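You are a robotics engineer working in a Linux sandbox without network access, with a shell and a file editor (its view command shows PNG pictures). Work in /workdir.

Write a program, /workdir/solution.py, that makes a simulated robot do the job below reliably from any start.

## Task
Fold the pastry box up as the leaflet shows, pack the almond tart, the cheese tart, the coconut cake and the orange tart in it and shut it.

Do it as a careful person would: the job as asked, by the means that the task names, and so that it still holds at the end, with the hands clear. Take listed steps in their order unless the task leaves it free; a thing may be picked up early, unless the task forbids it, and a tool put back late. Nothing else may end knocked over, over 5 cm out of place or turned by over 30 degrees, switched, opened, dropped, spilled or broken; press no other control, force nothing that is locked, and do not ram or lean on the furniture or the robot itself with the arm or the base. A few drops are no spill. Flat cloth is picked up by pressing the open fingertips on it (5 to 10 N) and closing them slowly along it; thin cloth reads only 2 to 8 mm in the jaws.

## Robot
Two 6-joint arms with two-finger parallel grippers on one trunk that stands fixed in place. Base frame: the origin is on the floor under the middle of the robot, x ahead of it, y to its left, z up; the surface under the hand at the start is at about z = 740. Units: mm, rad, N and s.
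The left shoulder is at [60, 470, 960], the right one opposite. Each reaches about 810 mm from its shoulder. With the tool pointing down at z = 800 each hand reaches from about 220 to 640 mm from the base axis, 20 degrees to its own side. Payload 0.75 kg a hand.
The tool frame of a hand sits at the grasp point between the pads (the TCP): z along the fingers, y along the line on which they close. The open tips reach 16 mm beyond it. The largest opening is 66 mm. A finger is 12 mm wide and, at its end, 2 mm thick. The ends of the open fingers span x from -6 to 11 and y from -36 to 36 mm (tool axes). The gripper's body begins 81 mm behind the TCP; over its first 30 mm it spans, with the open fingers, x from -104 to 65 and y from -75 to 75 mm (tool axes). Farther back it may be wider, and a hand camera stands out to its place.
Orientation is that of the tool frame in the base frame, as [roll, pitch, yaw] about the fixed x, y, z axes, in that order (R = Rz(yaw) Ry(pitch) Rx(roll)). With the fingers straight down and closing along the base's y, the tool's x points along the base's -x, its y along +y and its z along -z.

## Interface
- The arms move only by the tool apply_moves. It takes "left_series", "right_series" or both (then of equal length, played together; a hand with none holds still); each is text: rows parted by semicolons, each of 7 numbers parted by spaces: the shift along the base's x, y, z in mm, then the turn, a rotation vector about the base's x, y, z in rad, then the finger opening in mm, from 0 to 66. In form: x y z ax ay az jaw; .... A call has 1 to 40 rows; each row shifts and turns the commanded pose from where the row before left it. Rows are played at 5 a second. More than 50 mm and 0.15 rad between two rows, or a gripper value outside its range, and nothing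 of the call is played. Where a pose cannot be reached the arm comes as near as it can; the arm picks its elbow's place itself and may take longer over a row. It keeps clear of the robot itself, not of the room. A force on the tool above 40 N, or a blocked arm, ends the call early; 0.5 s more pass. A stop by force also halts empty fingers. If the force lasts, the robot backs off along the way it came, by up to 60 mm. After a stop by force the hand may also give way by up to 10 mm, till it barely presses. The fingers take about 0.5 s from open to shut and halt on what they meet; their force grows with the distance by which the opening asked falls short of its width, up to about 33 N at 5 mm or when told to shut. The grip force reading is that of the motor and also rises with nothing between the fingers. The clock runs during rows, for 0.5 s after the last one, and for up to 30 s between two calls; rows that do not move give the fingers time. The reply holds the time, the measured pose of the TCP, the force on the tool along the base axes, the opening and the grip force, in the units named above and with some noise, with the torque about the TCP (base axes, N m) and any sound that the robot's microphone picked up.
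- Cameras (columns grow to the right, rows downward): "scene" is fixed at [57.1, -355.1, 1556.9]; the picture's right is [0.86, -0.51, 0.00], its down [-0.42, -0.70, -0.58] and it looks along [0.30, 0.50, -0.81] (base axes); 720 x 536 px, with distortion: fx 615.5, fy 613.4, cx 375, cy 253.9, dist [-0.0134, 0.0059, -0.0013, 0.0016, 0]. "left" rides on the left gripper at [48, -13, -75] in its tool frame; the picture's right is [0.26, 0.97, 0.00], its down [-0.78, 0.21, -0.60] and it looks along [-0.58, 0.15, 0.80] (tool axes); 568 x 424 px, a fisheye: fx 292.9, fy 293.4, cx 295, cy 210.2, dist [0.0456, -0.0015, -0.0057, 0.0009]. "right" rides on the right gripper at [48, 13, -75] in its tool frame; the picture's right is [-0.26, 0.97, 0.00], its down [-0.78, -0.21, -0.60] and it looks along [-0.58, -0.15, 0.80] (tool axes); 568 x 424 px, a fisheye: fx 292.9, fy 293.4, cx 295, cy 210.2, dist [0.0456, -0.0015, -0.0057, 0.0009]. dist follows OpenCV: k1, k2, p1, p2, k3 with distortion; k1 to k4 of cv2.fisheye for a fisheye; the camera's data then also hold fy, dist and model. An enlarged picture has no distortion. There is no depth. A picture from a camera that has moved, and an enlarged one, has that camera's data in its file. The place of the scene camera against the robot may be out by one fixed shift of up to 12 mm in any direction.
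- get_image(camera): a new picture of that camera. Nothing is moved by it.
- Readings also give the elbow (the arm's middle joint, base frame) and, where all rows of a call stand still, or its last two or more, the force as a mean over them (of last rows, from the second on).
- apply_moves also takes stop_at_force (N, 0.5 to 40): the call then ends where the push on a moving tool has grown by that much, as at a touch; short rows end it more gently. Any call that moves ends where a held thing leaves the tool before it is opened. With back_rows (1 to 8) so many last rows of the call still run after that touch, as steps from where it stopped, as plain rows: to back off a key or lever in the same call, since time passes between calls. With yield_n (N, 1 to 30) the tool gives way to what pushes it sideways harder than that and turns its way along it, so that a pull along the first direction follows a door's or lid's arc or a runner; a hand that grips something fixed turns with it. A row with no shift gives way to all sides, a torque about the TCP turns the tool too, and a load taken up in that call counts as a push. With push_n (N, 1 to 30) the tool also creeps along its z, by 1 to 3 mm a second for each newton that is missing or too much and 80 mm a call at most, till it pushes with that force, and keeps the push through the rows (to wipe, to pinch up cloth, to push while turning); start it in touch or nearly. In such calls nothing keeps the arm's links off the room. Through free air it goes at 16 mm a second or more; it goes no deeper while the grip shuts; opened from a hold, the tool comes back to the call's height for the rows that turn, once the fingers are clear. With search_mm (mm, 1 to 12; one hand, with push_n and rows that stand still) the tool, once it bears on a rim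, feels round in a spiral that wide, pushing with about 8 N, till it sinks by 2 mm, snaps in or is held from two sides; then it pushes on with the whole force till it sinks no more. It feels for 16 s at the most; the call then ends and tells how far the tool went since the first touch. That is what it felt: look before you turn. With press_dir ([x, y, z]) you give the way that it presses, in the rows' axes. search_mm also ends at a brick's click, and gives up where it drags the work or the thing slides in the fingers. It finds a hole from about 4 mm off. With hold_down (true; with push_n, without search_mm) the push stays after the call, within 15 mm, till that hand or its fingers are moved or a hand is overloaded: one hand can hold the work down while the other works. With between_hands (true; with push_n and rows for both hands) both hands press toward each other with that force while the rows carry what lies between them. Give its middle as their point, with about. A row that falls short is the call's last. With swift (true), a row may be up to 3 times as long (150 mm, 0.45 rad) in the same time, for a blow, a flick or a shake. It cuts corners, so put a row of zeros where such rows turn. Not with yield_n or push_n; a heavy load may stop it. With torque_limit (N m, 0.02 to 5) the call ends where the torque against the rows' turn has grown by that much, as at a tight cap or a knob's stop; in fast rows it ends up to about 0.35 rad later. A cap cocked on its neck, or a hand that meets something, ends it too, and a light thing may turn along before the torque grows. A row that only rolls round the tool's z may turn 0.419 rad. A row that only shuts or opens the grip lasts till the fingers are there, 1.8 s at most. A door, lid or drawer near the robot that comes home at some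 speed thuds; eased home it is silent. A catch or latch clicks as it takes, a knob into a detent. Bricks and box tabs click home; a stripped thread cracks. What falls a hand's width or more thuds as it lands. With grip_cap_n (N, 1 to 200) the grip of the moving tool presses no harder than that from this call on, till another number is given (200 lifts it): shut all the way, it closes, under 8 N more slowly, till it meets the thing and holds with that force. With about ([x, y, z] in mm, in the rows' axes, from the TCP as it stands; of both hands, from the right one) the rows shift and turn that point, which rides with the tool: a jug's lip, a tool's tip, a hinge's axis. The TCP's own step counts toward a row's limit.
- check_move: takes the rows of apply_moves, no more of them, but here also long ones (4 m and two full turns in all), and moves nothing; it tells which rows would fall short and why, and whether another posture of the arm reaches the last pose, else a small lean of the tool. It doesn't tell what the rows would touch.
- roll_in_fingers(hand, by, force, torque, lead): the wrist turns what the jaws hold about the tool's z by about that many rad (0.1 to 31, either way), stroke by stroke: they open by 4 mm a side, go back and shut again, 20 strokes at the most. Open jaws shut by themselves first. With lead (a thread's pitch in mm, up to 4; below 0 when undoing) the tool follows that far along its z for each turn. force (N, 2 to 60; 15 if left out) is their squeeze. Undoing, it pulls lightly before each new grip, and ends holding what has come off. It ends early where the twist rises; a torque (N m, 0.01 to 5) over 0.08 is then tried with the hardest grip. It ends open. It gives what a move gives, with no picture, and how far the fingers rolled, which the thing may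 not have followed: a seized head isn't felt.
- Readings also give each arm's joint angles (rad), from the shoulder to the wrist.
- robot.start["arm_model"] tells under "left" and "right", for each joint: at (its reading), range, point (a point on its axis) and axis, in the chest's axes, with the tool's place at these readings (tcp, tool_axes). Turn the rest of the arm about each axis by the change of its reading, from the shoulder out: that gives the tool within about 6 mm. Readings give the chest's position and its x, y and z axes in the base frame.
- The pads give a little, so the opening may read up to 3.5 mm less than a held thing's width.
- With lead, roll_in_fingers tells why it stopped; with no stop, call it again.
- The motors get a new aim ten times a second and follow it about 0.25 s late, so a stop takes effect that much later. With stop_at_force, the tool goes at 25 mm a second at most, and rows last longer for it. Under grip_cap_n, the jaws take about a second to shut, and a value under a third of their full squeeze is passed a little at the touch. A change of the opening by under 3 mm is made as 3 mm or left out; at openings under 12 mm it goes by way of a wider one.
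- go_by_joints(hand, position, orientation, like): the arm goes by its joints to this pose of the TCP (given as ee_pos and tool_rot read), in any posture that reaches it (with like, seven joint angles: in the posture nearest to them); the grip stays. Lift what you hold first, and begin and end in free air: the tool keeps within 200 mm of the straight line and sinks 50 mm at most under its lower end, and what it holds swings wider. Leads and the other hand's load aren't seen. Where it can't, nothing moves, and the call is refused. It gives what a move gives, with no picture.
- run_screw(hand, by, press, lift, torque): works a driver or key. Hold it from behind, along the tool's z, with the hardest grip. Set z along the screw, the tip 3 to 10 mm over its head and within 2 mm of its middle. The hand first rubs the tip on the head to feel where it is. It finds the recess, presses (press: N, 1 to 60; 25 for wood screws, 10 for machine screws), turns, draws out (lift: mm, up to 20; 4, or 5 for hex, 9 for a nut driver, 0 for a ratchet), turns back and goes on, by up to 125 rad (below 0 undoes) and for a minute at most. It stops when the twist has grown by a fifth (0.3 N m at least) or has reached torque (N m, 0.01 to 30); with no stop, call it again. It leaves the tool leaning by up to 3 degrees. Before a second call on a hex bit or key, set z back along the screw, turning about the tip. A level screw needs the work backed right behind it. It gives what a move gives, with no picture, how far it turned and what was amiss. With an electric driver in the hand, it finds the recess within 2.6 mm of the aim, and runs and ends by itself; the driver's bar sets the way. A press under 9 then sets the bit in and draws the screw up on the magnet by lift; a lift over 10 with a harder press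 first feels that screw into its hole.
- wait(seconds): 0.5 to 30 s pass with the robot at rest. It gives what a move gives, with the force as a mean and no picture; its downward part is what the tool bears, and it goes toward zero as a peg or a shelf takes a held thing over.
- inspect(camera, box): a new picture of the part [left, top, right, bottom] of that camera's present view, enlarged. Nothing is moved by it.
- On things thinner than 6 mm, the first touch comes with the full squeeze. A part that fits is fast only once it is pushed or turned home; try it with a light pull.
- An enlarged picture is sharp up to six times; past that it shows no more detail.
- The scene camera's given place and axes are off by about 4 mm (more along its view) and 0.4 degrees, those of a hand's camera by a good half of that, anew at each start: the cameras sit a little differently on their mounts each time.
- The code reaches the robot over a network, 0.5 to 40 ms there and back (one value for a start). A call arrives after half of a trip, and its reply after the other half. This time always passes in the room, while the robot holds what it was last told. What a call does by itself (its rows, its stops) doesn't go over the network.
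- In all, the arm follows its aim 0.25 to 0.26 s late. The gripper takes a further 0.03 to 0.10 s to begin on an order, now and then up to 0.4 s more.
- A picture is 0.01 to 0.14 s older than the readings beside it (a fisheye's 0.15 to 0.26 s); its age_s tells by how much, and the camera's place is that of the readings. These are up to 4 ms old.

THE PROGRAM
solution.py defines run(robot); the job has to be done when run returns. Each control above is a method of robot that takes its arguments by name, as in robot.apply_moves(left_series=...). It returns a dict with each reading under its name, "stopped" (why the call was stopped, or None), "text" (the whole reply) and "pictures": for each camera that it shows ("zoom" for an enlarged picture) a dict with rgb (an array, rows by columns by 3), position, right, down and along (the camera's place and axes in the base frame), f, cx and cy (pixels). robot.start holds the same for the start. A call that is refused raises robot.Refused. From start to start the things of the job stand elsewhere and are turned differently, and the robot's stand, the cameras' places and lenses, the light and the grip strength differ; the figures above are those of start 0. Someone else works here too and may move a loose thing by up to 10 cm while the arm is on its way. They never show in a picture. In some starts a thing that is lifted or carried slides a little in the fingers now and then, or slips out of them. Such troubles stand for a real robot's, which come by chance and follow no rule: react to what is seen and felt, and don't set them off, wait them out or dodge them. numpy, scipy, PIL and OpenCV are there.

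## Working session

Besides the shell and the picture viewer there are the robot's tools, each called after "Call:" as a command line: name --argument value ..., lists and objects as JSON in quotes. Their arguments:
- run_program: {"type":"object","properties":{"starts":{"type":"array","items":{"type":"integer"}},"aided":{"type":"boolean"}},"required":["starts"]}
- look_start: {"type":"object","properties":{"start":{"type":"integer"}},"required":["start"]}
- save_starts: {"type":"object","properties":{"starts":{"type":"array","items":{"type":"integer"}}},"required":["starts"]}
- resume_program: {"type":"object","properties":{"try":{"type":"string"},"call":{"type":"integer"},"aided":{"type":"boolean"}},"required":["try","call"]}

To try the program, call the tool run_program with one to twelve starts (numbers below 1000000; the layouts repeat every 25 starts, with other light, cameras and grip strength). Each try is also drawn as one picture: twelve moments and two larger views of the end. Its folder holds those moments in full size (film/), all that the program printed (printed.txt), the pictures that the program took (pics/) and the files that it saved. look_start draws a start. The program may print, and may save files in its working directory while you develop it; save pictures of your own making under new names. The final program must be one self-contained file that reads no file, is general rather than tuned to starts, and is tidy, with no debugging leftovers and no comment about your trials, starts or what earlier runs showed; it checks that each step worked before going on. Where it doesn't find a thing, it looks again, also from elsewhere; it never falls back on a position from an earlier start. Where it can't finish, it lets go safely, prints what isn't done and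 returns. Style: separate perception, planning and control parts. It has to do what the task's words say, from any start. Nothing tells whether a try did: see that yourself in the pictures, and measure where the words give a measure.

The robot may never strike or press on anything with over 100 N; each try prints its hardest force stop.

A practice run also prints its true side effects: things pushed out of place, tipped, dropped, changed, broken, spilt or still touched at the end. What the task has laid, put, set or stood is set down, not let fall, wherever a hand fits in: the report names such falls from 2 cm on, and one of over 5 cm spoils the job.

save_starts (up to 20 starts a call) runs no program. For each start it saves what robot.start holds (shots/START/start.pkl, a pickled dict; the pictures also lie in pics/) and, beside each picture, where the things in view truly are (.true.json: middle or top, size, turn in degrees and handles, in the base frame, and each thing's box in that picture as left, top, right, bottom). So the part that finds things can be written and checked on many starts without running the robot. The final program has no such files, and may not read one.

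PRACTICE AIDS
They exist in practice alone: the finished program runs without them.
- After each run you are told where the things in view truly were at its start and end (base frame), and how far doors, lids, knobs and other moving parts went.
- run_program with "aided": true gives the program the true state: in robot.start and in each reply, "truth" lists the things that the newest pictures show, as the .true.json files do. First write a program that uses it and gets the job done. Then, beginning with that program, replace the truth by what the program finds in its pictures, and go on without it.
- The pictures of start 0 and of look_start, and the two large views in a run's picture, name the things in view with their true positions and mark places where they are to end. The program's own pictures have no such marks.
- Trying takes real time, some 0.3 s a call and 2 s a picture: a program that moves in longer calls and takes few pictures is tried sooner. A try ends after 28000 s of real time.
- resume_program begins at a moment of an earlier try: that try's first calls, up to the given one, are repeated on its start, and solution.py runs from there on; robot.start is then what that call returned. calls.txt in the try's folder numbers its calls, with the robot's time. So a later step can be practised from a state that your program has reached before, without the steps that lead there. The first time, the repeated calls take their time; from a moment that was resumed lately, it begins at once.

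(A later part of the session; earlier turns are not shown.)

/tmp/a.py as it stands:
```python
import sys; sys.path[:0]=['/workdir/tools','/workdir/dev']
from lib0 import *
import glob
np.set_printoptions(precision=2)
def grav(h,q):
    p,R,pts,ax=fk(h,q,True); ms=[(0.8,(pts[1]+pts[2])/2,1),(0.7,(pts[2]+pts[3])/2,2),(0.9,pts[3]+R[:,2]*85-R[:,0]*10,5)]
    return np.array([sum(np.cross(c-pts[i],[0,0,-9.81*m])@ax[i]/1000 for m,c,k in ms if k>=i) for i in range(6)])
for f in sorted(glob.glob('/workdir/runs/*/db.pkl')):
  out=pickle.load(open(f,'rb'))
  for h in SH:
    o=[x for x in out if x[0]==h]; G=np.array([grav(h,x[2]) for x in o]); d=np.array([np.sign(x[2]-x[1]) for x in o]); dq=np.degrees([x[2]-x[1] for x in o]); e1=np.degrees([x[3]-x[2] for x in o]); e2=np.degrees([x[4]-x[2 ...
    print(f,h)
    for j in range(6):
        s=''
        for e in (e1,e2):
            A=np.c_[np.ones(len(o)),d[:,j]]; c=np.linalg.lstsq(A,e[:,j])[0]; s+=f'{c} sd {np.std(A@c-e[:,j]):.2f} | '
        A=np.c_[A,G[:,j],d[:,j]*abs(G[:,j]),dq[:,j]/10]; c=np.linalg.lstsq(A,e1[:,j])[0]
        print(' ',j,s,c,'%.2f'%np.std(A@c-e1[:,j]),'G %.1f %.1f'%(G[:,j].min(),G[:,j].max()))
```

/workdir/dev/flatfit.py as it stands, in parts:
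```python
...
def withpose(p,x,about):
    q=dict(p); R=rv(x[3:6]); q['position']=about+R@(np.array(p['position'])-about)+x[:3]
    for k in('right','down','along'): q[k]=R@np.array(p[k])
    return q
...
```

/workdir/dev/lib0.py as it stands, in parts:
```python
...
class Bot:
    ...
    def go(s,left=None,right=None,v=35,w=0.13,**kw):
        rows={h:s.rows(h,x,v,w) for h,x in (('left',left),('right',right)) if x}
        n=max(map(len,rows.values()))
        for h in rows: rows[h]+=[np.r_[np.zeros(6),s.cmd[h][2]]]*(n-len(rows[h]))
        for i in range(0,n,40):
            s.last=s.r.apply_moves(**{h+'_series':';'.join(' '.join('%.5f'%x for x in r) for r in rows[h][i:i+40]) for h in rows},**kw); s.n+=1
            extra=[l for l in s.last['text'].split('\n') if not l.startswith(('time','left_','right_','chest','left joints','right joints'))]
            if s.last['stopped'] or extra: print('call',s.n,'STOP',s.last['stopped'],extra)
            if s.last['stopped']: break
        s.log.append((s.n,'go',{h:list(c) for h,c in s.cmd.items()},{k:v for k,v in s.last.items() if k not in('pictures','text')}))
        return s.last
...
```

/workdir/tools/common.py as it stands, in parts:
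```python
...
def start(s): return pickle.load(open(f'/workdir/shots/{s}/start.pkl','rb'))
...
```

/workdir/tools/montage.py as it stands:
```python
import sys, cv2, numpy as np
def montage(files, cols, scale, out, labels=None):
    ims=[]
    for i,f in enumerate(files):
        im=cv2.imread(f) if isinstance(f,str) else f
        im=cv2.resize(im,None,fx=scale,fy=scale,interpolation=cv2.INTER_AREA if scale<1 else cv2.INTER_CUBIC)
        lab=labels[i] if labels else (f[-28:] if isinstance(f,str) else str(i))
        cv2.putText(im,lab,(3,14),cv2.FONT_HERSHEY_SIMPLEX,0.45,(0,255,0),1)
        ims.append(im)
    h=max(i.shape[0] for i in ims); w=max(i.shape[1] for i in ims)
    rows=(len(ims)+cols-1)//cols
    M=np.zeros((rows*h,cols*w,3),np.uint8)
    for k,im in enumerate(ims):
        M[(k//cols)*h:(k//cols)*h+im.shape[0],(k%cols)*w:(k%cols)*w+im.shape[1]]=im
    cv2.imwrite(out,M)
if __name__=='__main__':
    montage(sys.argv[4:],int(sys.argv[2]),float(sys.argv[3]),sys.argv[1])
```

Call:
run_program --starts '[3,5]'

```text
start 3: the program ran to its end; ended at 134 s after 92 calls; force stops 0; side effects: none; picture: runs/006_start3/film.png
truly, at the start (base frame, mm): pastry box middle [356.0, 138.0, 741.0], turned -75.0 degrees; almond tart middle [341.0, -297.0, 755.0], turned 82.0 degrees; pastry box inside top [360.0, 139.0, 743.0], turned -75.0 degrees; cheese tart middle [430.0, -310.0, 755.0], turned 122.0 degrees; coconut cake middle [355.0, -198.0, 755.0], turned 162.0 degrees; orange tart middle [444.0, -211.0, 755.0], turned -158.0 degrees; small baking tray middle [392.0, -254.0, 745.0], turned -8.0 degrees; red staff t-shirt middle [438.0, -487.0, 784.0], its own corners (two of the hem, then the upper outer ends) [[429.0,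 -393.0, 744.0], [457.0, -497.0, 742.0], [308.0, -406.0, 752.0], [497.0, -417.0, 741.0]], the middle of its top edge [405.0, -598.0, 745.0], 12% lying open; pastry box right front ear middle [293.0, -3.0, 741.0], turned to -0.0 degrees (shut 90.0, open 0.0); pastry box front wall middle [262.0, 113.0, 741.0], turned to 0.0 degrees (shut 90.0, open 0.0); pastry box right outer wall middle [387.0, 18.0, 741.0], turned to 0.0 degrees (shut 90.0, open 0.0); pastry box right wall top middle [396.0, -15.0, 741.0], turned to 0.0 degrees (shut 90.0, open 0.0); pastry box right inner wall middle [404.0, -47.0, 741.0], turned to 0.0 degrees (shut 90.0, open 0.0); pastry box right back ear middle [479.0, 46.0, 741.0], turned to 0.0 degrees (shut 90.0, open 0.0); pastry box left front ear middle [233.0, 229.0, 741.0], turned to -0.0 degrees (shut 90.0, open 0.0); pastry box back wall middle [450.0, 162.0, 741.0], turned to -0.0 degrees (shut 90.0, open 0.0)
truly, at the end (base frame, mm): pastry box middle [356.0, 138.0, 741.0], turned -75.0 degrees; almond tart middle [341.0, -297.0, 755.0], turned 82.0 degrees; pastry box inside top [360.0, 139.0, 743.0], turned -75.0 degrees; cheese tart middle [430.0, -310.0, 755.0], turned 122.0 degrees; coconut cake middle [355.0, -198.0, 755.0], turned 162.0 degrees; orange tart middle [444.0, -211.0, 755.0], turned -158.0 degrees; small baking tray middle [392.0, -254.0, 745.0], turned -8.0 degrees; pastry box right inner wall middle [404.0, -47.0, 741.0], turned to 0.0 degrees (shut 90.0, open 0.0); pastry box left outer wall middle [324.0, 258.0, 741.0], turned to 0.0 degrees (shut 90.0, open 0.0); pastry box left wall top middle [316.0, 290.0, 741.0], turned to 0.0 degrees (shut 90.0, open 0.0); pastry box right wall top middle [396.0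, -15.0, 741.0], turned to 0.0 degrees (shut 90.0, open 0.0); pastry box left inner wall middle [307.0, 323.0, 741.0], turned to 0.0 degrees (shut 90.0, open 0.0); pastry box right front ear middle [293.0, -3.0, 741.0], turned to -0.0 degrees (shut 90.0, open 0.0); pastry box left back ear middle [418.0, 278.0, 741.0], turned to 0.0 degrees (shut 90.0, open 0.0); pastry box left front ear middle [233.0, 229.0, 741.0], turned to -0.0 degrees (shut 90.0, open 0.0); pastry box right outer wall middle [387.0, 18.0, 741.0], turned to 0.0 degrees (shut 90.0, open 0.0)
truly, parts that move: pastry box right front ear turns from 90 (shut) to 0 (open) degrees: -0 at the start, -0 to -0 on the way, -0 at the end; pastry box front wall turns from 90 (shut) to 0 (open) degrees: 0 at the start, 0 to 0 on the way, 0 at the end; pastry box right outer wall turns from 90 (shut) to 0 (open) degrees: 0 at the start, 0 to 0 on the way, 0 at the end; pastry box right wall top turns from 90 (shut) to 0 (open) degrees: 0 at the start, 0 to 0 on the way, 0 at the end; pastry box right inner wall turns from 90 (shut) to 0 (open) degrees: 0 at the start, 0 to 0 on the way, 0 at the end; pastry box right back ear turns from 90 (shut) to 0 (open) degrees: 0 at the start, 0 to 0 on the way, 0 at the end; pastry box left front ear turns from 90 (shut) to 0 (open) degrees: -0 at the start, -0 to -0 on the way, -0 at the end; pastry box back wall turns from 90 (shut) to 0 (open) degrees: -0 at the start, -0 to -0 on the way, -0 at the end

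start 5: the program ran to its end; ended at 131 s after 92 calls; force stops 0; side effects: none; picture: runs/006_start5/film.png
truly, at the start (base frame, mm): pastry box middle [391.0, 218.0, 741.0], turned -63.0 degrees; almond tart middle [354.0, -67.0, 755.0], turned -24.0 degrees; pastry box inside top [394.0, 219.0, 743.0], turned -63.0 degrees; cheese tart middle [318.0, -149.0, 755.0], turned 16.0 degrees; coconut cake middle [446.0, -107.0, 755.0], turned 56.0 degrees; orange tart middle [409.0, -189.0, 755.0], turned 96.0 degrees; small baking tray middle [382.0, -128.0, 745.0], turned -114.0 degrees; pastry box front wall middle [304.0, 174.0, 741.0], turned to 0.0 degrees (shut 90.0, open 0.0); pastry box right front ear middle [359.0, 67.0, 741.0], turned to -0.0 degrees (shut 90.0, open 0.0); pastry box right outer wall middle [447.0, 107.0, 741.0], turned to 0.0 degrees (shut 90.0, open 0.0); pastry box right wall top middle [462.0, 77.0, 741.0], turned to 0.0 degrees (shut 90.0, open 0.0); pastry box right inner wall middle [477.0, 47.0, 741.0], turned to 0.0 degrees (shut 90.0, open 0.0); pastry box left front ear middle [251.0, 281.0, 741.0], turned to -0.0 degrees (shut 90.0, open 0.0); pastry box left outer wall middle [335.0, 328.0, 741.0], turned to 0.0 degrees (shut 90.0, open 0.0); pastry box back wall middle [478.0, 261.0, 741.0], turned to -0.0 degrees (shut 90.0, open 0.0); pastry box right back ear middle [530.0, 154.0, 741.0], turned to 0.0 degrees (shut 90.0, open 0.0)
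truly, at the end (base frame, mm): pastry box middle [391.0, 218.0, 741.0], turned -63.0 degrees; almond tart middle [354.0, -67.0, 755.0], turned -24.0 degrees; pastry box inside top [394.0, 219.0, 743.0], turned -63.0 degrees; cheese tart middle [318.0, -149.0, 755.0], turned 16.0 degrees; coconut cake middle [446.0, -107.0, 755.0], turned 56.0 degrees; orange tart middle [409.0, -189.0, 755.0], turned 96.0 degrees; small baking tray middle [382.0, -128.0, 745.0], turned -114.0 degrees; pastry box front wall middle [304.0, 174.0, 741.0], turned to 0.0 degrees (shut 90.0, open 0.0); pastry box left outer wall middle [335.0, 328.0, 741.0], turned to 0.0 degrees (shut 90.0, open 0.0); pastry box left front ear middle [251.0, 281.0, 741.0], turned to -0.0 degrees (shut 90.0, open 0.0); pastry box left wall top middle [320.0, 358.0, 741.0], turned to 0.0 degrees (shut 90.0, open 0.0); pastry box back wall middle [478.0, 261.0, 741.0], turned to -0.0 degrees (shut 90.0, open 0.0); pastry box left inner wall middle [305.0, 388.0, 741.0], turned to 0.0 degrees (shut 90.0, open 0.0); pastry box left back ear middle [422.0, 368.0, 741.0], turned to 0.0 degrees (shut 90.0, open 0.0); pastry box right front ear middle [359.0, 67.0, 741.0], turned to -0.0 degrees (shut 90.0, open 0.0); pastry box right outer wall middle [447.0, 107.0, 741.0], turned to 0.0 degrees (shut 90.0, open 0.0)
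truly, parts that move: pastry box front wall turns from 90 (shut) to 0 (open) degrees: 0 at the start, 0 to 0 on the way, 0 at the end; pastry box right front ear turns from 90 (shut) to 0 (open) degrees: -0 at the start, -0 to -0 on the way, -0 at the end; pastry box right outer wall turns from 90 (shut) to 0 (open) degrees: 0 at the start, 0 to 0 on the way, 0 at the end; pastry box right wall top turns from 90 (shut) to 0 (open) degrees: 0 at the start, 0 to 0 on the way, 0 at the end; pastry box right inner wall turns from 90 (shut) to 0 (open) degrees: 0 at the start, 0 to 0 on the way, 0 at the end; pastry box left front ear turns from 90 (shut) to 0 (open) degrees: -0 at the start, -0 to -0 on the way, -0 at the end; pastry box left outer wall turns from 90 (shut) to 0 (open) degrees: 0 at the start, 0 to 0 on the way, 0 at the end; pastry box back wall turns from 90 (shut) to 0 (open) degrees: -0 at the start, -0 to -0 on the way, -0 at the end
```

```bash
cd /workdir; python3 /tmp/a.py; cat runs/006*/printed.txt | cut -c1-200; ls -la --time-style=full-iso runs/006*/ runs/007*/ | grep -E "solution|printed|film.png"
```

```text
/workdir/runs/006_start3/db.pkl left
  0 [-0.02 -0.08] sd 0.12 | [-0.02 -0.07] sd 0.12 |  [-0.02 -0.09  0.    0.    0.01] 0.12 G 0.0 0.0
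  1 [ 1.01 -0.73] sd 0.30 | [ 1.02 -0.65] sd 0.28 |  [-0.07  0.02  0.17 -0.09 -0.22] 0.21 G 3.8 9.0
  2 [ 0.35 -0.49] sd 0.36 | [ 0.34 -0.39] sd 0.34 |  [ 1.62 -0.46 -0.36  0.12 -0.44] 0.34 G 2.5 4.0
  3 [-0.03 -0.25] sd 0.19 | [-0.05 -0.18] sd 0.19 |  [-0.06 -0.03  0.57  0.15 -0.23] 0.14 G -0.4 0.4
  4 [ 0.02 -0.27] sd 0.27 | [ 0.02 -0.19] sd 0.25 |  [ 0.05 -0.03  0.74 -0.55 -0.13] 0.23 G -0.5 0.3
  5 [-0.05 -0.21] sd 0.19 | [-0.03 -0.18] sd 0.19 |  [-0.05 -0.11  2.26  4.76 -0.17] 0.18 G -0.0 0.0
/workdir/runs/006_start3/db.pkl right
  0 [ 0.07 -0.05] sd 0.14 | [ 0.07 -0.04] sd 0.14 |  [ 0.07 -0.18  0.    0.    0.15] 0.14 G 0.0 0.0
  1 [ 0.99 -0.76] sd 0.32 | [ 1.   -0.71] sd 0.33 |  [-0.02  0.17  0.17 -0.14 -0.13] 0.18 G 4.1 8.8
  2 [ 0.3 -0.5] sd 0.34 | [ 0.3  -0.41] sd 0.34 |  [ 0.59  1.4  -0.08 -0.52 -0.07] 0.31 G 2.8 4.0
  3 [ 0.13 -0.27] sd 0.20 | [ 0.14 -0.2 ] sd 0.18 |  [ 0.07 -0.12  0.5   0.   -0.11] 0.16 G -0.4 0.5
  4 [ 0.1  -0.23] sd 0.28 | [ 0.11 -0.18] sd 0.28 |  [ 0.08  0.16  0.47  0.11 -0.37] 0.25 G -0.4 0.6
  5 [-0.09 -0.18] sd 0.24 | [-0.1  -0.15] sd 0.24 |  [-0.03 -0.21  4.38 -2.11  0.02] 0.22 G -0.1 0.1
/workdir/runs/006_start5/db.pkl left
  0 [-0.02 -0.12] sd 0.13 | [-0.02 -0.11] sd 0.13 |  [-0.02 -0.24  0.    0.    0.12] 0.13 G 0.0 0.0
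  1 [ 1.03 -0.7 ] sd 0.24 | [ 1.02 -0.64] sd 0.25 |  [ 0.09 -0.11  0.15 -0.1  -0.01] 0.15 G 3.8 9.0
  2 [ 0.38 -0.46] sd 0.22 | [ 0.35 -0.36] sd 0.20 |  [ 0.64 -0.4  -0.07  0.01 -0.1 ] 0.22 G 2.5 4.0
  3 [-0.   -0.26] sd 0.15 | [-0.  -0.2] sd 0.17 |  [-0.03 -0.22  0.57  0.17 -0.05] 0.10 G -0.4 0.4
  4 [ 0.02 -0.24] sd 0.20 | [ 0.04 -0.16] sd 0.19 |  [ 0.04 -0.19  1.06  0.49 -0.02] 0.17 G -0.5 0.3
  5 [-0.09 -0.22] sd 0.17 | [-0.1 -0.2] sd 0.15 |  [-0.07 -0.23  3.47  2.87 -0.02] 0.15 G -0.0 0.0
/workdir/runs/006_start5/db.pkl right
  0 [ 0.05 -0.11] sd 0.14 | [ 0.05 -0.1 ] sd 0.13 |  [ 0.05 -0.16  0.    0.    0.05] 0.14 G 0.0 0.0
  1 [ 0.99 -0.7 ] sd 0.30 | [ 0.99 -0.64] sd 0.29 |  [-0.14 -0.19  0.19 -0.07 -0.15] 0.19 G 4.1 8.8
  2 [ 0.29 -0.48] sd 0.33 | [ 0.3  -0.41] sd 0.34 |  [-0.49 -0.04  0.22 -0.11 -0.07] 0.32 G 2.8 4.0
  3 [ 0.07 -0.28] sd 0.16 | [ 0.07 -0.22] sd 0.18 |  [ 0.01 -0.04  0.45 -0.25 -0.15] 0.12 G -0.4 0.5
  4 [ 0.13 -0.27] sd 0.24 | [ 0.11 -0.2 ] sd 0.25 |  [ 0.13 -0.06 -0.31 -0.59 -0.15] 0.22 G -0.4 0.6
  5 [-0.07 -0.18] sd 0.22 | [-0.08 -0.14] sd 0.20 |  [-0.06 -0.12  1.17 -1.76 -0.03] 0.22 G -0.1 0.1
0  left p [380.1 329.7 971.5] err [ 0.1 -0.3 -8.5] rot [0.6 1.5 0. ] F [11.3, -4.7, 1.3] jaw 66.0 0.2
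0  right p [ 379.1 -330.2  979.3] err [-0.9 -0.2 -0.7] rot [ 0.1  0.3 -0.3] F [-0.4, 0.1, 5.2] jaw 66.0 0.1
                                                                                                                                                                                                        
0  left p [380.  329.3 972. ] err [ 0.  -0.7 -8. ] rot [0.6 1.6 0.2] F [11.5, -5.4, 2.4] jaw 65.9 0.1
0  right p [ 379.2 -328.5  971.9] err [-0.8  1.5 -8.1] rot [-0.7  1.3 -0.2] F [12.6, 5.5, 1.7] jaw 65.9 0.0
                                                                                                                                                                                                        
-rw-r--r-- 1 agent agent 1331447 1970-01-01 00:00:00.000000000 +0000 film.png
-rw-r--r-- 1 agent agent    3211 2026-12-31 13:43:38.505209214 +0000 printed.txt
-rw-r--r-- 1 agent agent    1121 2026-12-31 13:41:40.685880920 +0000 solution.py
-rw-r--r-- 1 agent agent 1336788 1970-01-01 00:00:00.000000000 +0000 film.png
-rw-r--r-- 1 agent agent    3211 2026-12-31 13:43:40.098690489 +0000 printed.txt
-rw-r--r-- 1 agent agent    1121 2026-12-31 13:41:43.265009134 +0000 solution.pyls: cannot access 'runs/007*/': No such file or directory
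```

```bash
cd /workdir; mkdir -p src; cat > src/a_geom.py <<'E'
import cv2
import numpy as np
from scipy import ndimage
from scipy.optimize import least_squares
from scipy.spatial.transform import Rotation

# ---------------------------------------------------------------------------
# Geometry
# ---------------------------------------------------------------------------

EX, EY, EZ = np.eye(3)
rad, deg = np.radians, np.degrees


class Failed(Exception):
    """A step of the job could not be done."""


class Unreachable(Failed):
    """A planned pose lies outside what the arm can do."""


def vec(*values):
    return np.array(values, float)


def unit(v):
    v = np.asarray(v, float)
    return v / np.linalg.norm(v, axis=-1, keepdims=True)


def turn(rotvec):
    return cv2.Rodrigues(np.array(rotvec, float))[0]


def turn_of(matrix):
    return Rotation.from_matrix(matrix).as_rotvec()


def wrap(angle):
    return (angle + np.pi) % (2 * np.pi) - np.pi


def pose(position=(0, 0, 0), axes=np.eye(3)):
    out = np.eye(4)
    out[:3, :3], out[:3, 3] = axes, position
    return out


def inverse(frame):
    return pose(-frame[:3, :3].T @ frame[:3, 3], frame[:3, :3].T)


def carry(frame, points):
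    return np.asarray(points, float) @ frame[:3, :3].T + frame[:3, 3]


def shifted(frame, shift):
    return pose(frame[:3, 3] + shift, frame[:3, :3])


def hinge(point, axis, degrees):
    """The motion that turns about the line through point along axis."""
    axes = turn(np.asarray(axis, float) * rad(degrees))
    return pose(point - axes @ point, axes)


def blend(a, b, share):
    step = turn_of(b[:3, :3] @ a[:3, :3].T)
    return pose(a[:3, 3] + share * (b[:3, 3] - a[:3, 3]), turn(step * share) @ a[:3, :3])


def pointing(position, along, closing):
    """A hand pose with the fingers along one direction, closing along another."""
    z = unit(along)
    y = unit(closing - z * np.dot(closing, z))
    return pose(position, np.column_stack([np.cross(y, z), y, z]))


def level(degrees):
    return vec(np.cos(rad(degrees)), np.sin(rad(degrees)), 0)


def leaning(heading, tilt):
    """The direction that leans from straight down toward a heading."""
    return level(heading) * np.sin(rad(tilt)) - EZ * np.cos(rad(tilt))


# ---------------------------------------------------------------------------
# Arm kinematics. A hand's pose is that of the middle between its fingertips.
# ---------------------------------------------------------------------------

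HANDS = ("left", "right")
SHOULDER = {"left": vec(60, 470, 960), "right": vec(60, -470, 960)}
MIRROR = {"left": vec(-1, 1, 1, -1, 1, -1), "right": np.ones(6)}
UPPER_ARM, FOREARM, WRIST_TO_TCP = vec(59.55, 0, 300), 300.0, 199.7
TCP_TO_TIP = pose((2.5, 0, 16))
JOINT_LOW = vec(-3.054, -1.815, 0.035, -3.054, -1.832, -3.054)
JOINT_HIGH = vec(3.054, 1.221, 3.106, 3.054, 2.199, 3.054)
JAW_MAX = 66.0


def arm_frames(hand, joints):
    """Elbow, wrist and hand pose at these joint angles."""
    q = joints * MIRROR[hand]
    upper = turn(EZ * q[0]) @ turn(EY * q[1])
    fore = upper @ turn(EY * q[2])
    tool = fore @ turn(EZ * q[3]) @ turn(EY * q[4]) @ turn(EZ * q[5])
    elbow = SHOULDER[hand] + upper @ UPPER_ARM
    wrist = elbow + fore[:, 2] * FOREARM
    return elbow, wrist, pose(wrist + tool[:, 2] * WRIST_TO_TCP, tool) @ TCP_TO_TIP


def forward(hand, joints):
    return arm_frames(hand, joints)[2]


def backward(hand, tip, like=None):
    """Joint angles for a hand pose: nearest to `like`, else with the wrist bent down."""
    tcp = tip @ inverse(TCP_TO_TIP)
    wrist = tcp[:3, 3] - tcp[:3, 2] * WRIST_TO_TCP - SHOULDER[hand]
    span, upper = np.linalg.norm(wrist), np.linalg.norm(UPPER_ARM)
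    if span > upper + FOREARM - 2:
        raise Unreachable(f"the {hand} arm is too short for {np.round(tip[:3, 3])}")
    crank = np.arctan2(UPPER_ARM[0], UPPER_ARM[2])
    waist = np.arctan2(wrist[1], wrist[0])
    shoulder = (np.arctan2(np.hypot(*wrist[:2]), wrist[2]) - crank
                - np.arccos((upper ** 2 + span ** 2 - FOREARM ** 2) / (2 * upper * span)))
    elbow = crank + np.arccos((span ** 2 - upper ** 2 - FOREARM ** 2) / (2 * upper * FOREARM))
    rest = (turn(EZ * waist) @ turn(EY * (shoulder + elbow))).T @ tcp[:3, :3]
    roll, bend = np.arctan2(rest[1, 2], rest[0, 2]), np.arccos(np.clip(rest[2, 2], -1, 1))
    spin = np.arctan2(rest[2, 1], -rest[2, 0])
    options = [vec(waist, shoulder, elbow, roll, bend, spin) * MIRROR[hand],
               vec(waist, shoulder, elbow, wrap(roll + np.pi), -bend, wrap(spin + np.pi)) * MIRROR[hand]]
    if like is None:
        return options[0]
    options = [like + wrap(q - like) for q in options]
    return min(options, key=lambda q: np.abs(q - like).sum())


def joint_lag(hand, joints, direction):
    """How far the soft joints rest from their command after moving in these directions."""
    elbow, wrist, tip = arm_frames(hand, joints)
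    middle = (0.75 * elbow + 0.9 * wrist + 0.35 * tip[:3, 3]) / 2 - SHOULDER[hand]
    load = 2 * 9.81e-3 * np.hypot(*middle[:2])
    return rad(vec(0, 0.165 * load, 0.33, 0.04, 0.06, -0.06)
               - direction * vec(0.1, 0.115 * load, 0.45, 0.25, 0.23, 0.2))
E
cat > src/d_control.py <<'E'
# ---------------------------------------------------------------------------
# Control: the two arms
# ---------------------------------------------------------------------------

class Arm:
    """One arm: its calibration, its last command and its last readings."""

    def __init__(self, hand):
        self.hand = hand
        self.offsets = np.zeros(6)      # true joint angles less the motors' readings
        self.mount = np.zeros(6)        # error of the camera's place on the hand
        self.direction = np.zeros(6)    # the way each joint moved last
        self.trim = np.zeros(3)         # shift of the command that cancels the remaining lag
        self.goal = self.command = self.read = self.force = None
        self.jaw = self.opening = JAW_MAX

    def take(self, reply):
        name = self.hand + "_"
        tcp = pose(reply[name + "ee_pos"], Rotation.from_euler("xyz", reply[name + "tool_rot"]).as_matrix())
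        self.read = np.delete(reply[name + "joint angles"], 2)
        self.read_tip = tcp @ TCP_TO_TIP
        self.force, self.opening = np.array(reply[name + "contact_force"]), reply[name + "opening"]

    @property
    def tip(self):
        """Where the hand truly is."""
        rounding = self.read_tip[:3, 3] - forward(self.hand, self.read)[:3, 3]
        return shifted(forward(self.hand, self.read + self.offsets), rounding)

    @property
    def aim(self):
        """Where the hand was last sent."""
        return shifted(forward(self.hand, self.goal + self.offsets), -self.trim)

    def joints_for(self, tip, like=None):
        q = backward(self.hand, shifted(tip, self.trim), None if like is None else like + self.offsets)
        q = q - self.offsets
        if np.any(q < JOINT_LOW + 0.02) or np.any(q > JOINT_HIGH - 0.02):
            raise Unreachable(f"a joint of the {self.hand} arm ends before {np.round(tip[:3, 3])} {np.round(deg(q))}")
        return q

    def sample(self, steps, speed):
        """Joint angles and openings, five a second, for a list of steps.

        A step is a pose (reached in a straight line), joint angles (reached by the joints),
        an opening, or a pair of one of the first two and an opening.
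        """
        q, jaw, out = self.goal, self.jaw, []
        here = self.aim
        reach, swing = speed / 5, min(0.12, speed / 600)
        for step in steps:
            if np.isscalar(step):
                out += [(q, float(step))] * (1 + int(abs(step - jaw) / 25))
                jaw = float(step)
                continue
            target, new_jaw = step if isinstance(step, tuple) else (step, jaw)
            if target.ndim == 1:
                levers = vec(750, 750, 520, 220, 220, 40) / reach
                count = 1 + int(max(np.linalg.norm((target - q) * levers), np.abs(target - q).sum() / swing / 1.1))
                path = [q + (target - q) * (k + 1) / count for k in range(count)]
                here = shifted(forward(self.hand, target + self.offsets), -self.trim)
            else:
                count = 1 + int(max(np.linalg.norm(target[:3, 3] - here[:3, 3]) / reach,
                                    np.linalg.norm(turn_of(target[:3, :3] @ here[:3, :3].T)) / swing))
                path = [q]
                for k in range(count):
                    last, new = path[-1], self.joints_for(blend(here, target, (k + 1) / count), path[-1])
                    parts = 1 + int(np.abs(new - last).max() / 0.2)
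                    path += [last + (new - last) * (i + 1) / parts for i in range(parts)]
                path, here = path[1:], target
            out += [(p, jaw + (new_jaw - jaw) * (k + 1) / len(path)) for k, p in enumerate(path)]
            q, jaw = path[-1], new_jaw
        return out

    def rows(self, samples):
        """The rows that lead through these samples, with the joints' lag made up for."""
        out = []
        for q, jaw in samples:
            self.direction = np.clip(self.direction + (q - self.goal) / rad(0.08), -1, 1)
            command = forward(self.hand, q - joint_lag(self.hand, q, self.direction)) @ inverse(TCP_TO_TIP)
            shift = command[:3, 3] - self.command[:3, 3]
            spin = turn_of(command[:3, :3] @ self.command[:3, :3].T)
            share = 1 / max(1, np.linalg.norm(shift) / 49.5, np.linalg.norm(spin) / 0.148)
            out.append(" ".join(f"{v:.5f}" for v in (*shift * share, *spin * share, np.clip(jaw, 0, JAW_MAX))))
            self.goal, self.command, self.jaw = q, blend(self.command, command, share), jaw
        return ";".join(out)


class Rig:
    """The robot's calls in terms of true hand poses."""

    def __init__(self, robot):
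        self.robot = robot
        self.arms = {hand: Arm(hand) for hand in HANDS}
        self.heard = []
        self.take(robot.start)

    def take(self, reply):
        for arm in self.arms.values():
            arm.take(reply)
        self.time = reply["time"]
        return reply

    def reset(self, hand, joints):
        """Go by the joints to a pose given outright, so that the command is known exactly."""
        arm = self.arms[hand]
        tcp = forward(hand, joints) @ inverse(TCP_TO_TIP)
        self.take(self.robot.go_by_joints(
            hand=hand, position=tcp[:3, 3].tolist(), like=np.insert(joints, 2, 0).tolist(),
            orientation=Rotation.from_matrix(tcp[:3, :3]).as_euler("xyz").tolist()))
        arm.goal, arm.command, arm.trim = joints, tcp, np.zeros(3)

    def move(self, speed=150, grip=None, **steps):
        """Play steps (see Arm.sample) for one hand or both; speed is in mm a second."""
        samples = {hand: self.arms[hand].sample(way, speed) for hand, way in steps.items()}
        count = max(map(len, samples.values()))
        options = {} if grip is None else {"grip_cap_n": grip}
        for way in samples.values():
            way += way[-1:] * (count - len(way))
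        for first in range(0, count, 40):
            series = {hand + "_series": self.arms[hand].rows(way[first:first + 40])
                      for hand, way in samples.items()}
            reply = self.take(self.robot.apply_moves(**series, **options))
            if reply["stopped"] or "out of reach" in reply["text"]:
                raise Failed(f"a move ended early: {reply['stopped']}")

    def settle(self, hand, within=0.8, tries=4, axes=(1, 1, 1)):
        """Trim the command until the free hand is where it was sent."""
        arm = self.arms[hand]
        target = arm.aim
        for _ in range(tries):
            miss = (target[:3, 3] - arm.tip[:3, 3]) * axes
            if np.linalg.norm(miss) < within:
                break
            arm.trim = np.clip(arm.trim + 0.7 * miss, -6, 6)
            self.move(**{hand: [target]})
E
cat > dev/harness.py <<'E'
"""dev harness: loads src/*.py into one namespace, wraps robot for logging, truth and checkpoints"""
import glob,pickle,os,sys,time,copy
for _f in sorted(glob.glob((os.environ.get('SRC') or '/workdir/src')+'/*.py')): exec(compile(open(_f).read(),_f,'exec'),globals())
np.set_printoptions(precision=1,suppress=True,linewidth=200)
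SHORT={'front wall':'F','back wall':'B','lid':'lid','tuck flap':'tuck','left front ear':'LF','right front ear':'RF','left back ear':'LB','right back ear':'RB','left outer wall':'Lo','left wall top':'Lt','left inner wall':'Li','right outer wall':'Ro','right wall top':'Rt','right inner wall':'Ri','left lid wing':'Lw','right lid wing':'Rw'}
class Spy:
    def __init__(s,robot,n=0):
        s.r=robot; s.start=robot.start; s.Refused=robot.Refused; s.n=n; s.T={}; s.fresh=set(); s.note(robot.start)
    def note(s,r):
        if 'truth' in r:
            s.fresh=set()
            for t in r['truth']: k=t['name'].replace('pastry box ',''); k=SHORT.get(k,k); s.T[k]=t; s.fresh.add(k)
    def __getattr__(s,name):
        if name.startswith('__'): raise AttributeError(name)
        def f(**kw):
            r=getattr(s.r,name)(**kw); s.n+=1; s.note(r); s.last=r
            if name in('apply_moves','go_by_joints','wait'):
                extra=[l for l in r['text'].split('\n') if not l.startswith(('time','left_','right_','chest','left joints','right joints'))]
                if r['stopped'] or extra: print('  call',s.n,'NOTE',r['stopped'],extra)
            return r
        return f
    def box(s):
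        b=s.T['pastry box']; return pose([*b['centre'][:2],740],turn(EZ*rad(b['yaw']+90)))
    def state(s,keys=None):
        b=s.T.get('pastry box')
        if not b: return ''
        return 'box %s %g t%g '%([int(x) for x in b['centre']],b['yaw']+90,b['tilt'])+' '.join('%s=%g%s'%(k,s.T[k]['now'],'' if k in s.fresh else '?') for k in (keys or SHORT.values()) if k in s.T and (keys or s.T[k]['now']))
def show(rig,hand=None,tag='',keys=None,B=None):
    s='%d %s '%(rig.robot.n,tag)
    if hand:
        a=rig.arms[hand]; B=np.eye(4) if B is None else B; R=B[:3,:3].T
        s+='%s %s err %s F %s jaw %.1f | '%(hand[0],carry(inverse(B),a.tip[:3,3]),R@(a.tip[:3,3]-a.aim[:3,3]),(R@a.force).round(),a.opening)
    print(s+rig.robot.state(keys))
def snap(rig,X,half=150):
    p=rig.scene; c=np.array([p['right'],p['down'],p['along']])@(np.array(X)-p['position']); u,v=p['f']*c[0]/c[2]+p['cx'],p['f']*c[1]/c[2]+p['cy']; h=half*p['f']/c[2]
    rig.robot.inspect(camera='scene',box=[int(x) for x in (max(0,u-h*4/3),max(0,v-h),min(719,u+h*4/3),min(535,v+h))])
def checkpoint(obj,rig,name):
    r=rig.robot; rig.robot=None; pickle.dump((obj,r.n,r.T),open('ck_%s.pkl'%name,'wb')); rig.robot=r; print('== checkpoint',name,'call',r.n,'t',rig.time)
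def restore(robot,run,name):
    obj,n,T=pickle.load(open(glob.glob('/workdir/runs/%s*/ck_%s.pkl'%(run,name))[0],'rb')); s=Spy(robot,n); s.T={**T,**s.T}
    getattr(obj,'rig',obj).robot=s; return obj
def guarded(f):
    def run(robot):
        import traceback
        try: f(robot)
        except Exception: traceback.print_exc(file=sys.stdout)
        print(' '*3000)
    return run
E
cat > tools/last.sh <<'E'
#!/bin/bash
# usage: last.sh [glob] [cols] [scale]  -> prints log of the newest run, montage to /tmp/m1.png
R=${RUN:-$(ls -d /workdir/runs/* | tail -1)}; echo $R; cut -c1-230 $R/printed.txt | grep -v '^ *$'
F=$(ls $R/pics/*${1:-zoom}*.png 2>/dev/null | grep -v /000_); [ -n "$F" ] && python3 /workdir/tools/montage.py /tmp/m1.png ${2:-3} ${3:-0.6} $F; true
E
chmod +x tools/last.sh
cat > solution.py <<'E'
import sys; sys.path.insert(0,'/workdir/dev')
from harness import *
@guarded
def run(robot):
    rig=Rig(Spy(robot)); rig.scene={k:v for k,v in robot.start['pictures']['scene'].items() if k!='rgb'}
    L,R=rig.arms['left'],rig.arms['right']
    L.offsets=rad([-0.53,0.11,0.01,1.07,0.64,-5.33]); R.offsets=rad([1.48,1.15,-1.44,-4.2,0.43,3.17])
    B=pose([355.1,136.5,740],turn(EZ*rad(14.8)))
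    hold=lambda z: B@pointing([0,20,z],leaning(-90,10),EX)
    rig.reset('left',L.joints_for(hold(150)))
    def spat(x,y,z,tilt=30,jaw=60): return B@pointing([x,y,z],leaning(90,tilt),EY)@pose([0,jaw/2,0])
    rig.reset('right',R.joints_for(spat(-92,-165,120)))
    rig.move(left=[(hold(15),0)],right=[(spat(-92,-165,15),60)])
    for h in HANDS: show(rig,h,B=B); rig.settle(h); show(rig,h,B=B)
    checkpoint(rig,rig,'a')
    for z in [10,7,5,3,1,-1,-3,-5,-7]:
        rig.move(left=[hold(z)],speed=30); show(rig,'left',B=B)
    for z in [10,6,4,2,0,-2,-4]:
        rig.move(right=[spat(-92,-165,z)],speed=30); show(rig,'right',B=B)
    snap(rig,carry(B,[-92,-150,0]),100); rig.robot.get_image(camera='right')
    checkpoint(rig,rig,'b')
    for y in [-158,-154,-151,-148,-145,-142]:
        rig.move(right=[spat(-92,y,-2)],speed=30); show(rig,'right',B=B)
    rig.robot.get_image(camera='right')
    for z in [2,5,8,12,16]:
        rig.move(right=[spat(-92,y,z)],speed=30); show(rig,'right',B=B)
    snap(rig,carry(B,[-92,-150,0]),100); rig.robot.get_image(camera='right')
    checkpoint(rig,rig,'c')
E
```

```text
(no output)
```

Call:
run_program --starts '[3]' --aided true

```text
start 3: the program ran to its end; ended at 28 s after 39 calls; force stops 0; side effects: pastry box is still touched; picture: runs/007_start3/film.png
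truly, at the start (base frame, mm): pastry box middle [356.0, 138.0, 741.0], turned -75.0 degrees; almond tart middle [341.0, -297.0, 755.0], turned 82.0 degrees; pastry box inside top [360.0, 139.0, 743.0], turned -75.0 degrees; cheese tart middle [430.0, -310.0, 755.0], turned 122.0 degrees; coconut cake middle [355.0, -198.0, 755.0], turned 162.0 degrees; orange tart middle [444.0, -211.0, 755.0], turned -158.0 degrees; small baking tray middle [392.0, -254.0, 745.0], turned -8.0 degrees; red staff t-shirt middle [438.0, -487.0, 784.0], its own corners (two of the hem, then the upper outer ends) [[429.0, -393.0, 744.0], [457.0, -497.0, 742.0], [308.0, -406.0, 752.0], [497.0, -417.0, 741.0]], the middle of its top edge [405.0, -598.0, 745.0], 12% lying open; pastry box right front ear middle [293.0, -3.0, 741.0], turned to -0.0 degrees (shut 90.0, open 0.0); pastry box front wall middle [262.0, 113.0, 741.0], turned to 0.0 degrees (shut 90.0, open 0.0); pastry box right outer wall middle [387.0, 18.0, 741.0], turned to 0.0 degrees (shut 90.0, open 0.0); pastry box right wall top middle [396.0, -15.0, 741.0], turned to 0.0 degrees (shut 90.0, open 0.0); pastry box right inner wall middle [404.0, -47.0, 741.0], turned to 0.0 degrees (shut 90.0, open 0.0); pastry box right back ear middle [479.0, 46.0, 741.0], turned to 0.0 degrees (shut 90.0, open 0.0); pastry box left front ear middle [233.0, 229.0, 741.0], turned to -0.0 degrees (shut 90.0, open 0.0); pastry box back wall middle [450.0, 162.0, 741.0], turned to -0.0 degrees (shut 90.0, open 0.0)
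truly, at the end (base frame, mm): pastry box middle [358.0, 135.0, 741.0], turned -75.0 degrees; almond tart middle [341.0, -297.0, 755.0], turned 82.0 degrees; pastry box inside top [362.0, 136.0, 743.0], turned -75.0 degrees; cheese tart middle [430.0, -310.0, 755.0], turned 122.0 degrees; coconut cake middle [355.0, -198.0, 755.0], turned 162.0 degrees; orange tart middle [444.0, -211.0, 755.0], turned -158.0 degrees; pastry box right front ear middle [296.0, -5.0, 742.0], turned to 0.0 degrees (shut 90.0, open 0.0); pastry box front wall middle [264.0, 111.0, 742.0], turned to 0.0 degrees (shut 90.0, open 0.0); pastry box back wall middle [452.0, 160.0, 741.0], turned to 0.0 degrees (shut 90.0, open 0.0); pastry box left outer wall middle [326.0, 255.0, 742.0], turned to 0.0 degrees (shut 90.0, open 0.0); pastry box right outer wall middle [389.0, 15.0, 741.0], turned to 0.0 degrees (shut 90.0, open 0.0); pastry box right wall top middle [398.0, -17.0, 742.0], turned to 0.0 degrees (shut 90.0, open 0.0); pastry box right inner wall middle [406.0, -50.0, 742.0], turned to -0.0 degrees (shut 90.0, open 0.0); pastry box left front ear middle [235.0, 227.0, 742.0], turned to 0.0 degrees (shut 90.0, open 0.0); pastry box left wall top middle [318.0, 288.0, 742.0], turned to -0.0 degrees (shut 90.0, open 0.0); pastry box left back ear middle [420.0, 275.0, 742.0], turned to 0.0 degrees (shut 90.0, open 0.0)
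truly, parts that move: pastry box right front ear turns from 90 (shut) to 0 (open) degrees: -0 at the start, -0 to 7.4 on the way, 0 at the end; pastry box front wall turns from 90 (shut) to 0 (open) degrees: 0 at the start, 0 to 0 on the way, 0 at the end; pastry box right outer wall turns from 90 (shut) to 0 (open) degrees: 0 at the start, 0 to 0 on the way, 0 at the end; pastry box right wall top turns from 90 (shut) to 0 (open) degrees: 0 at the start, 0 to 0 on the way, 0 at the end; pastry box right inner wall turns from 90 (shut) to 0 (open) degrees: 0 at the start, 0 to 0 on the way, -0 at the end; pastry box right back ear turns from 90 (shut) to 0 (open) degrees: 0 at the start, 0 to 0 on the way, 0 at the end; pastry box left front ear turns from 90 (shut) to 0 (open) degrees: -0 at the start, -0 to -0 on the way, 0 at the end; pastry box back wall turns from 90 (shut) to 0 (open) degrees: -0 at the start, -0 to -0 on the way, 0 at the end
```

```bash
cd /workdir; tools/last.sh _ 3 0.7
```

```text
/workdir/runs/007_start3
3  l [ 0.2 18.8 14.2] err [ 0.2 -1.2 -0.8] F [ 1. -2.  4.] jaw 0.0 | box [356, 138, 741] 15 t0 
7  l [ 0.6 20.2 15.1] err [0.6 0.2 0.1] F [ 5. -7. -2.] jaw 0.0 | box [356, 138, 741] 15 t0 
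7  r [ -92.2 -139.2   29.4] err [-0.2 -0.2 -0.6] F [0. 0. 3.] jaw 60.0 | box [356, 138, 741] 15 t0 
7  r [ -92.2 -139.2   29.4] err [-0.2 -0.2 -0.6] F [0. 0. 3.] jaw 60.0 | box [356, 138, 741] 15 t0 
== checkpoint a call 7 t 8.0
8  l [-1.5 20.  10. ] err [-1.5 -0.   0. ] F [ 1. -2.  4.] jaw 0.0 | box [356, 138, 741] 15 t0 
9  l [-2.5 20.6  5.8] err [-2.5  0.6 -1.2] F [0. 1. 5.] jaw 0.0 | box [356, 138, 741] 15 t0 
10  l [-2.2 20.5  4.9] err [-2.2  0.5 -0.1] F [ 2. -2.  4.] jaw 0.0 | box [356, 138, 741] 15 t0 
11  l [-2.2 20.8  3.5] err [-2.2  0.8  0.5] F [ 1. -2.  5.] jaw 0.0 | box [356, 138, 741] 15 t0 
12  l [-2.2 20.8  3.3] err [-2.2  0.8  2.3] F [-2.  4.  9.] jaw 0.0 | box [356, 138, 741] 15 t0 
13  l [-2.1 20.7  3.3] err [-2.1  0.7  4.3] F [-3.  6. 15.] jaw 0.0 | box [356, 138, 741] 15 t0 
14  l [-2.  20.6  3.2] err [-2.   0.6  6.2] F [-7. 13. 20.] jaw 0.0 | box [356, 137, 741] 15 t0 
15  l [-1.4 19.7  3. ] err [-1.4 -0.3  8. ] F [-5. 11. 18.] jaw 0.0 | box [356, 137, 741] 15 t0 
16  l [-1.1 19.2  3. ] err [-1.1 -0.8 10. ] F [-8. 15. 26.] jaw 0.0 | box [357, 136, 741] 15 t0 
17  r [ -93.4 -140.1   23.7] err [-1.4 -1.1 -1.3] F [-5. -4.  5.] jaw 60.0 | box [357, 136, 741] 15 t0 
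18  r [ -94.4 -140.6   18.8] err [-2.4 -1.6 -2.2] F [-7. -6.  5.] jaw 60.0 | box [357, 136, 741] 15 t0 
19  r [ -94.3 -140.5   17.3] err [-2.3 -1.5 -1.7] F [-8. -6.  5.] jaw 60.0 | box [357, 136, 741] 15 t0 
20  r [ -92.6 -139.    17.1] err [-0.6 -0.   0.1] F [-4. -3.  5.] jaw 60.0 | box [357, 136, 741] 15 t0 
21  r [ -93. -139.   15.] err [-1.  0. -0.] F [-4. -3.  5.] jaw 60.0 | box [357, 136, 741] 15 t0 
22  r [ -92.9 -139.1   14.2] err [-0.9 -0.1  1.2] F [-11.  -7.   9.] jaw 60.0 | box [357, 136, 741] 15 t0 
23  r [ -92.3 -138.8   14.2] err [-0.3  0.3  3.2] F [-13. -10.  12.] jaw 60.0 | box [357, 136, 741] 15 t0 
== checkpoint b call 25 t 19.9
26  r [ -90.  -135.3   14. ] err [ 2.  -3.3  1. ] F [-11. -10.   8.] jaw 60.1 | box [357, 135, 741] 15 t0 
27  r [ -90.2 -132.4   14. ] err [ 1.8 -4.4  1. ] F [-8. -8.  6.] jaw 60.1 | box [358, 135, 741] 15 t0 
28  r [ -90.6 -128.8   13.9] err [ 1.4 -3.8  0.9] F [-7. -7.  7.] jaw 60.1 | box [358, 135, 741] 15 t0 
29  r [ -90.3 -126.9   14. ] err [ 1.7 -4.9  1. ] F [-12. -11.   8.] jaw 60.4 | box [358, 135, 741] 15 t0 
30  r [ -89.6 -126.5   14. ] err [ 2.4 -7.4  1. ] F [-15. -16.  12.] jaw 60.9 | box [358, 135, 741] 15 t0 
31  r [ -89.3 -126.2   14. ] err [  2.7 -10.2   1. ] F [-18. -20.  14.] jaw 61.2 | box [358, 135, 741] 15 t0 
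33  r [ -89.5 -126.1   14.1] err [  2.5 -10.1  -2.9] F [ 5. -1. -7.] jaw 61.5 | box [358, 135, 741] 15 t0 RF=0.1
34  r [ -89.4 -126.1   14.3] err [  2.6 -10.1  -5.7] F [  5.  -1. -10.] jaw 61.5 | box [358, 135, 741] 15 t0 RF=0.2
35  r [ -89.6 -126.4   18.5] err [  2.4 -10.3  -4.5] F [  4.  -1. -10.] jaw 60.9 | box [358, 135, 741] 15 t0 RF=4.2
36  r [ -89.6 -126.1   22. ] err [  2.4 -10.   -5. ] F [  5.   1. -10.] jaw 60.8 | box [358, 135, 741] 15 t0 RF=7.4
37  r [ -94.2 -117.8   31.9] err [-2.2 -1.8  0.9] F [ 7.  6. -8.] jaw 60.0 | box [358, 135, 741] 15 t0 
== checkpoint c call 39 t 28.4
```

View /tmp/m1.png

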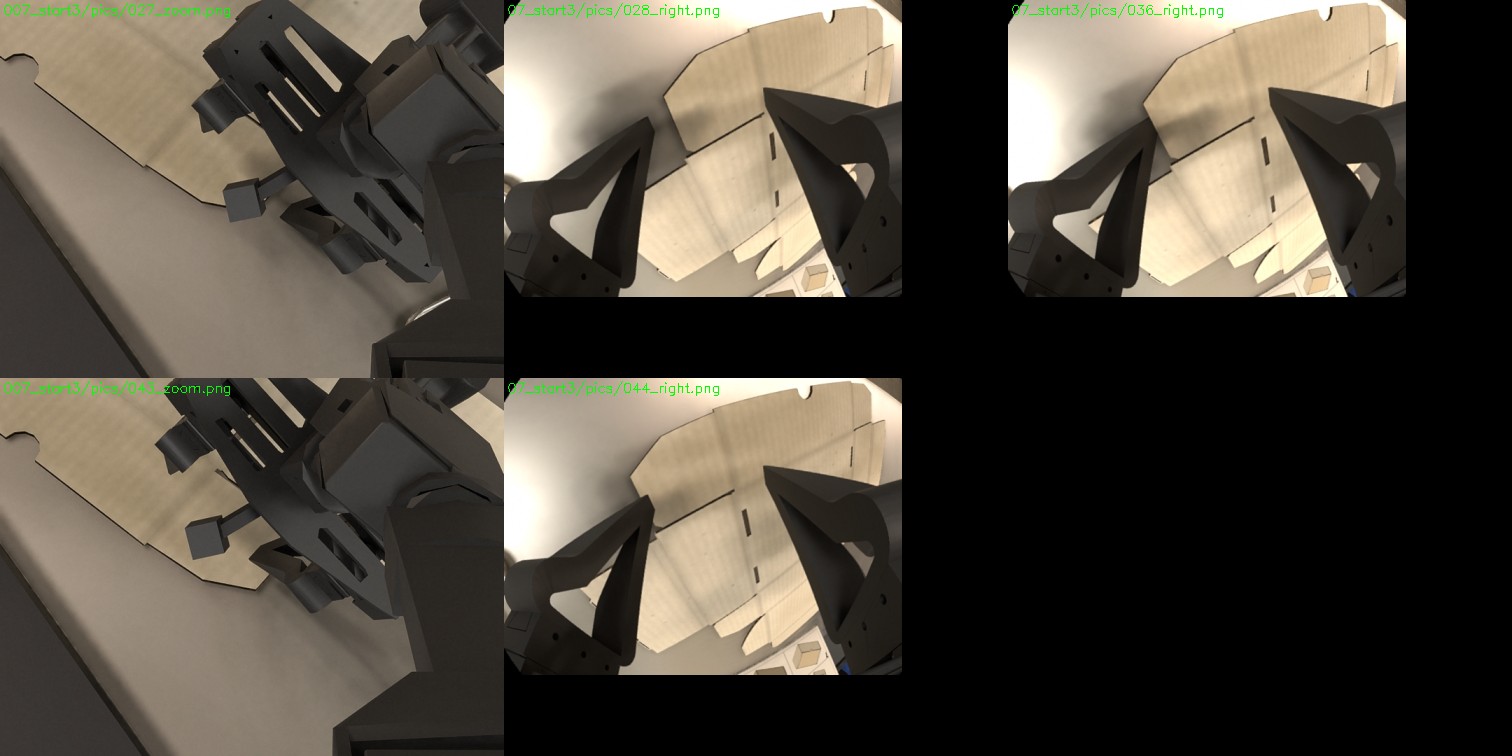

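```bash
cd /workdir
cat > solution.py <<'E'
import sys; sys.path.insert(0,'/workdir/dev')
from harness import *
@guarded
def run(robot):
    rig=restore(robot,'007','b')
    L,R=rig.arms['left'],rig.arms['right']
    B=pose([357.1,133.8,740],turn(EZ*rad(14.8)))
    def spat(x,y,z,tilt=30,jaw=60): return B@pointing([x,y,z],leaning(90,tilt),EY)@pose([0,jaw/2,0])
    def rep(tag): print(rig.robot.n,tag,carry(inverse(B)@R.tip,[0,-R.opening/2,0]),R.opening,rig.robot.state(['RF','F']))
    for tilt in (48,30,15,0):
        print('tilt',tilt)
        rig.move(right=[shifted(R.aim,EZ*12),spat(-92,-165,15,tilt)],speed=100)
        rig.move(right=[spat(-92,-160,-2,tilt)],speed=30); rep('down')
        rig.move(right=[spat(-92,-144,-2,tilt)],speed=20); rep('push')
        for a in (3,6,9,12,16,20,25,30):
            rig.move(right=[spat(-92,-90-57*np.cos(rad(a)),57*np.sin(rad(a))-1,tilt)],speed=20); rep(a)
            if a>8 and rig.robot.T['RF']['now']<1: break
        rig.robot.inspect(camera='right',box=[130,110,290,230])
        rig.move(right=[spat(-92,-170,30,tilt)],speed=60); rep('off')
        if rig.robot.T['RF']['now']>2: break
    checkpoint(rig,rig,'c')
E
```

```text
(no output)
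```

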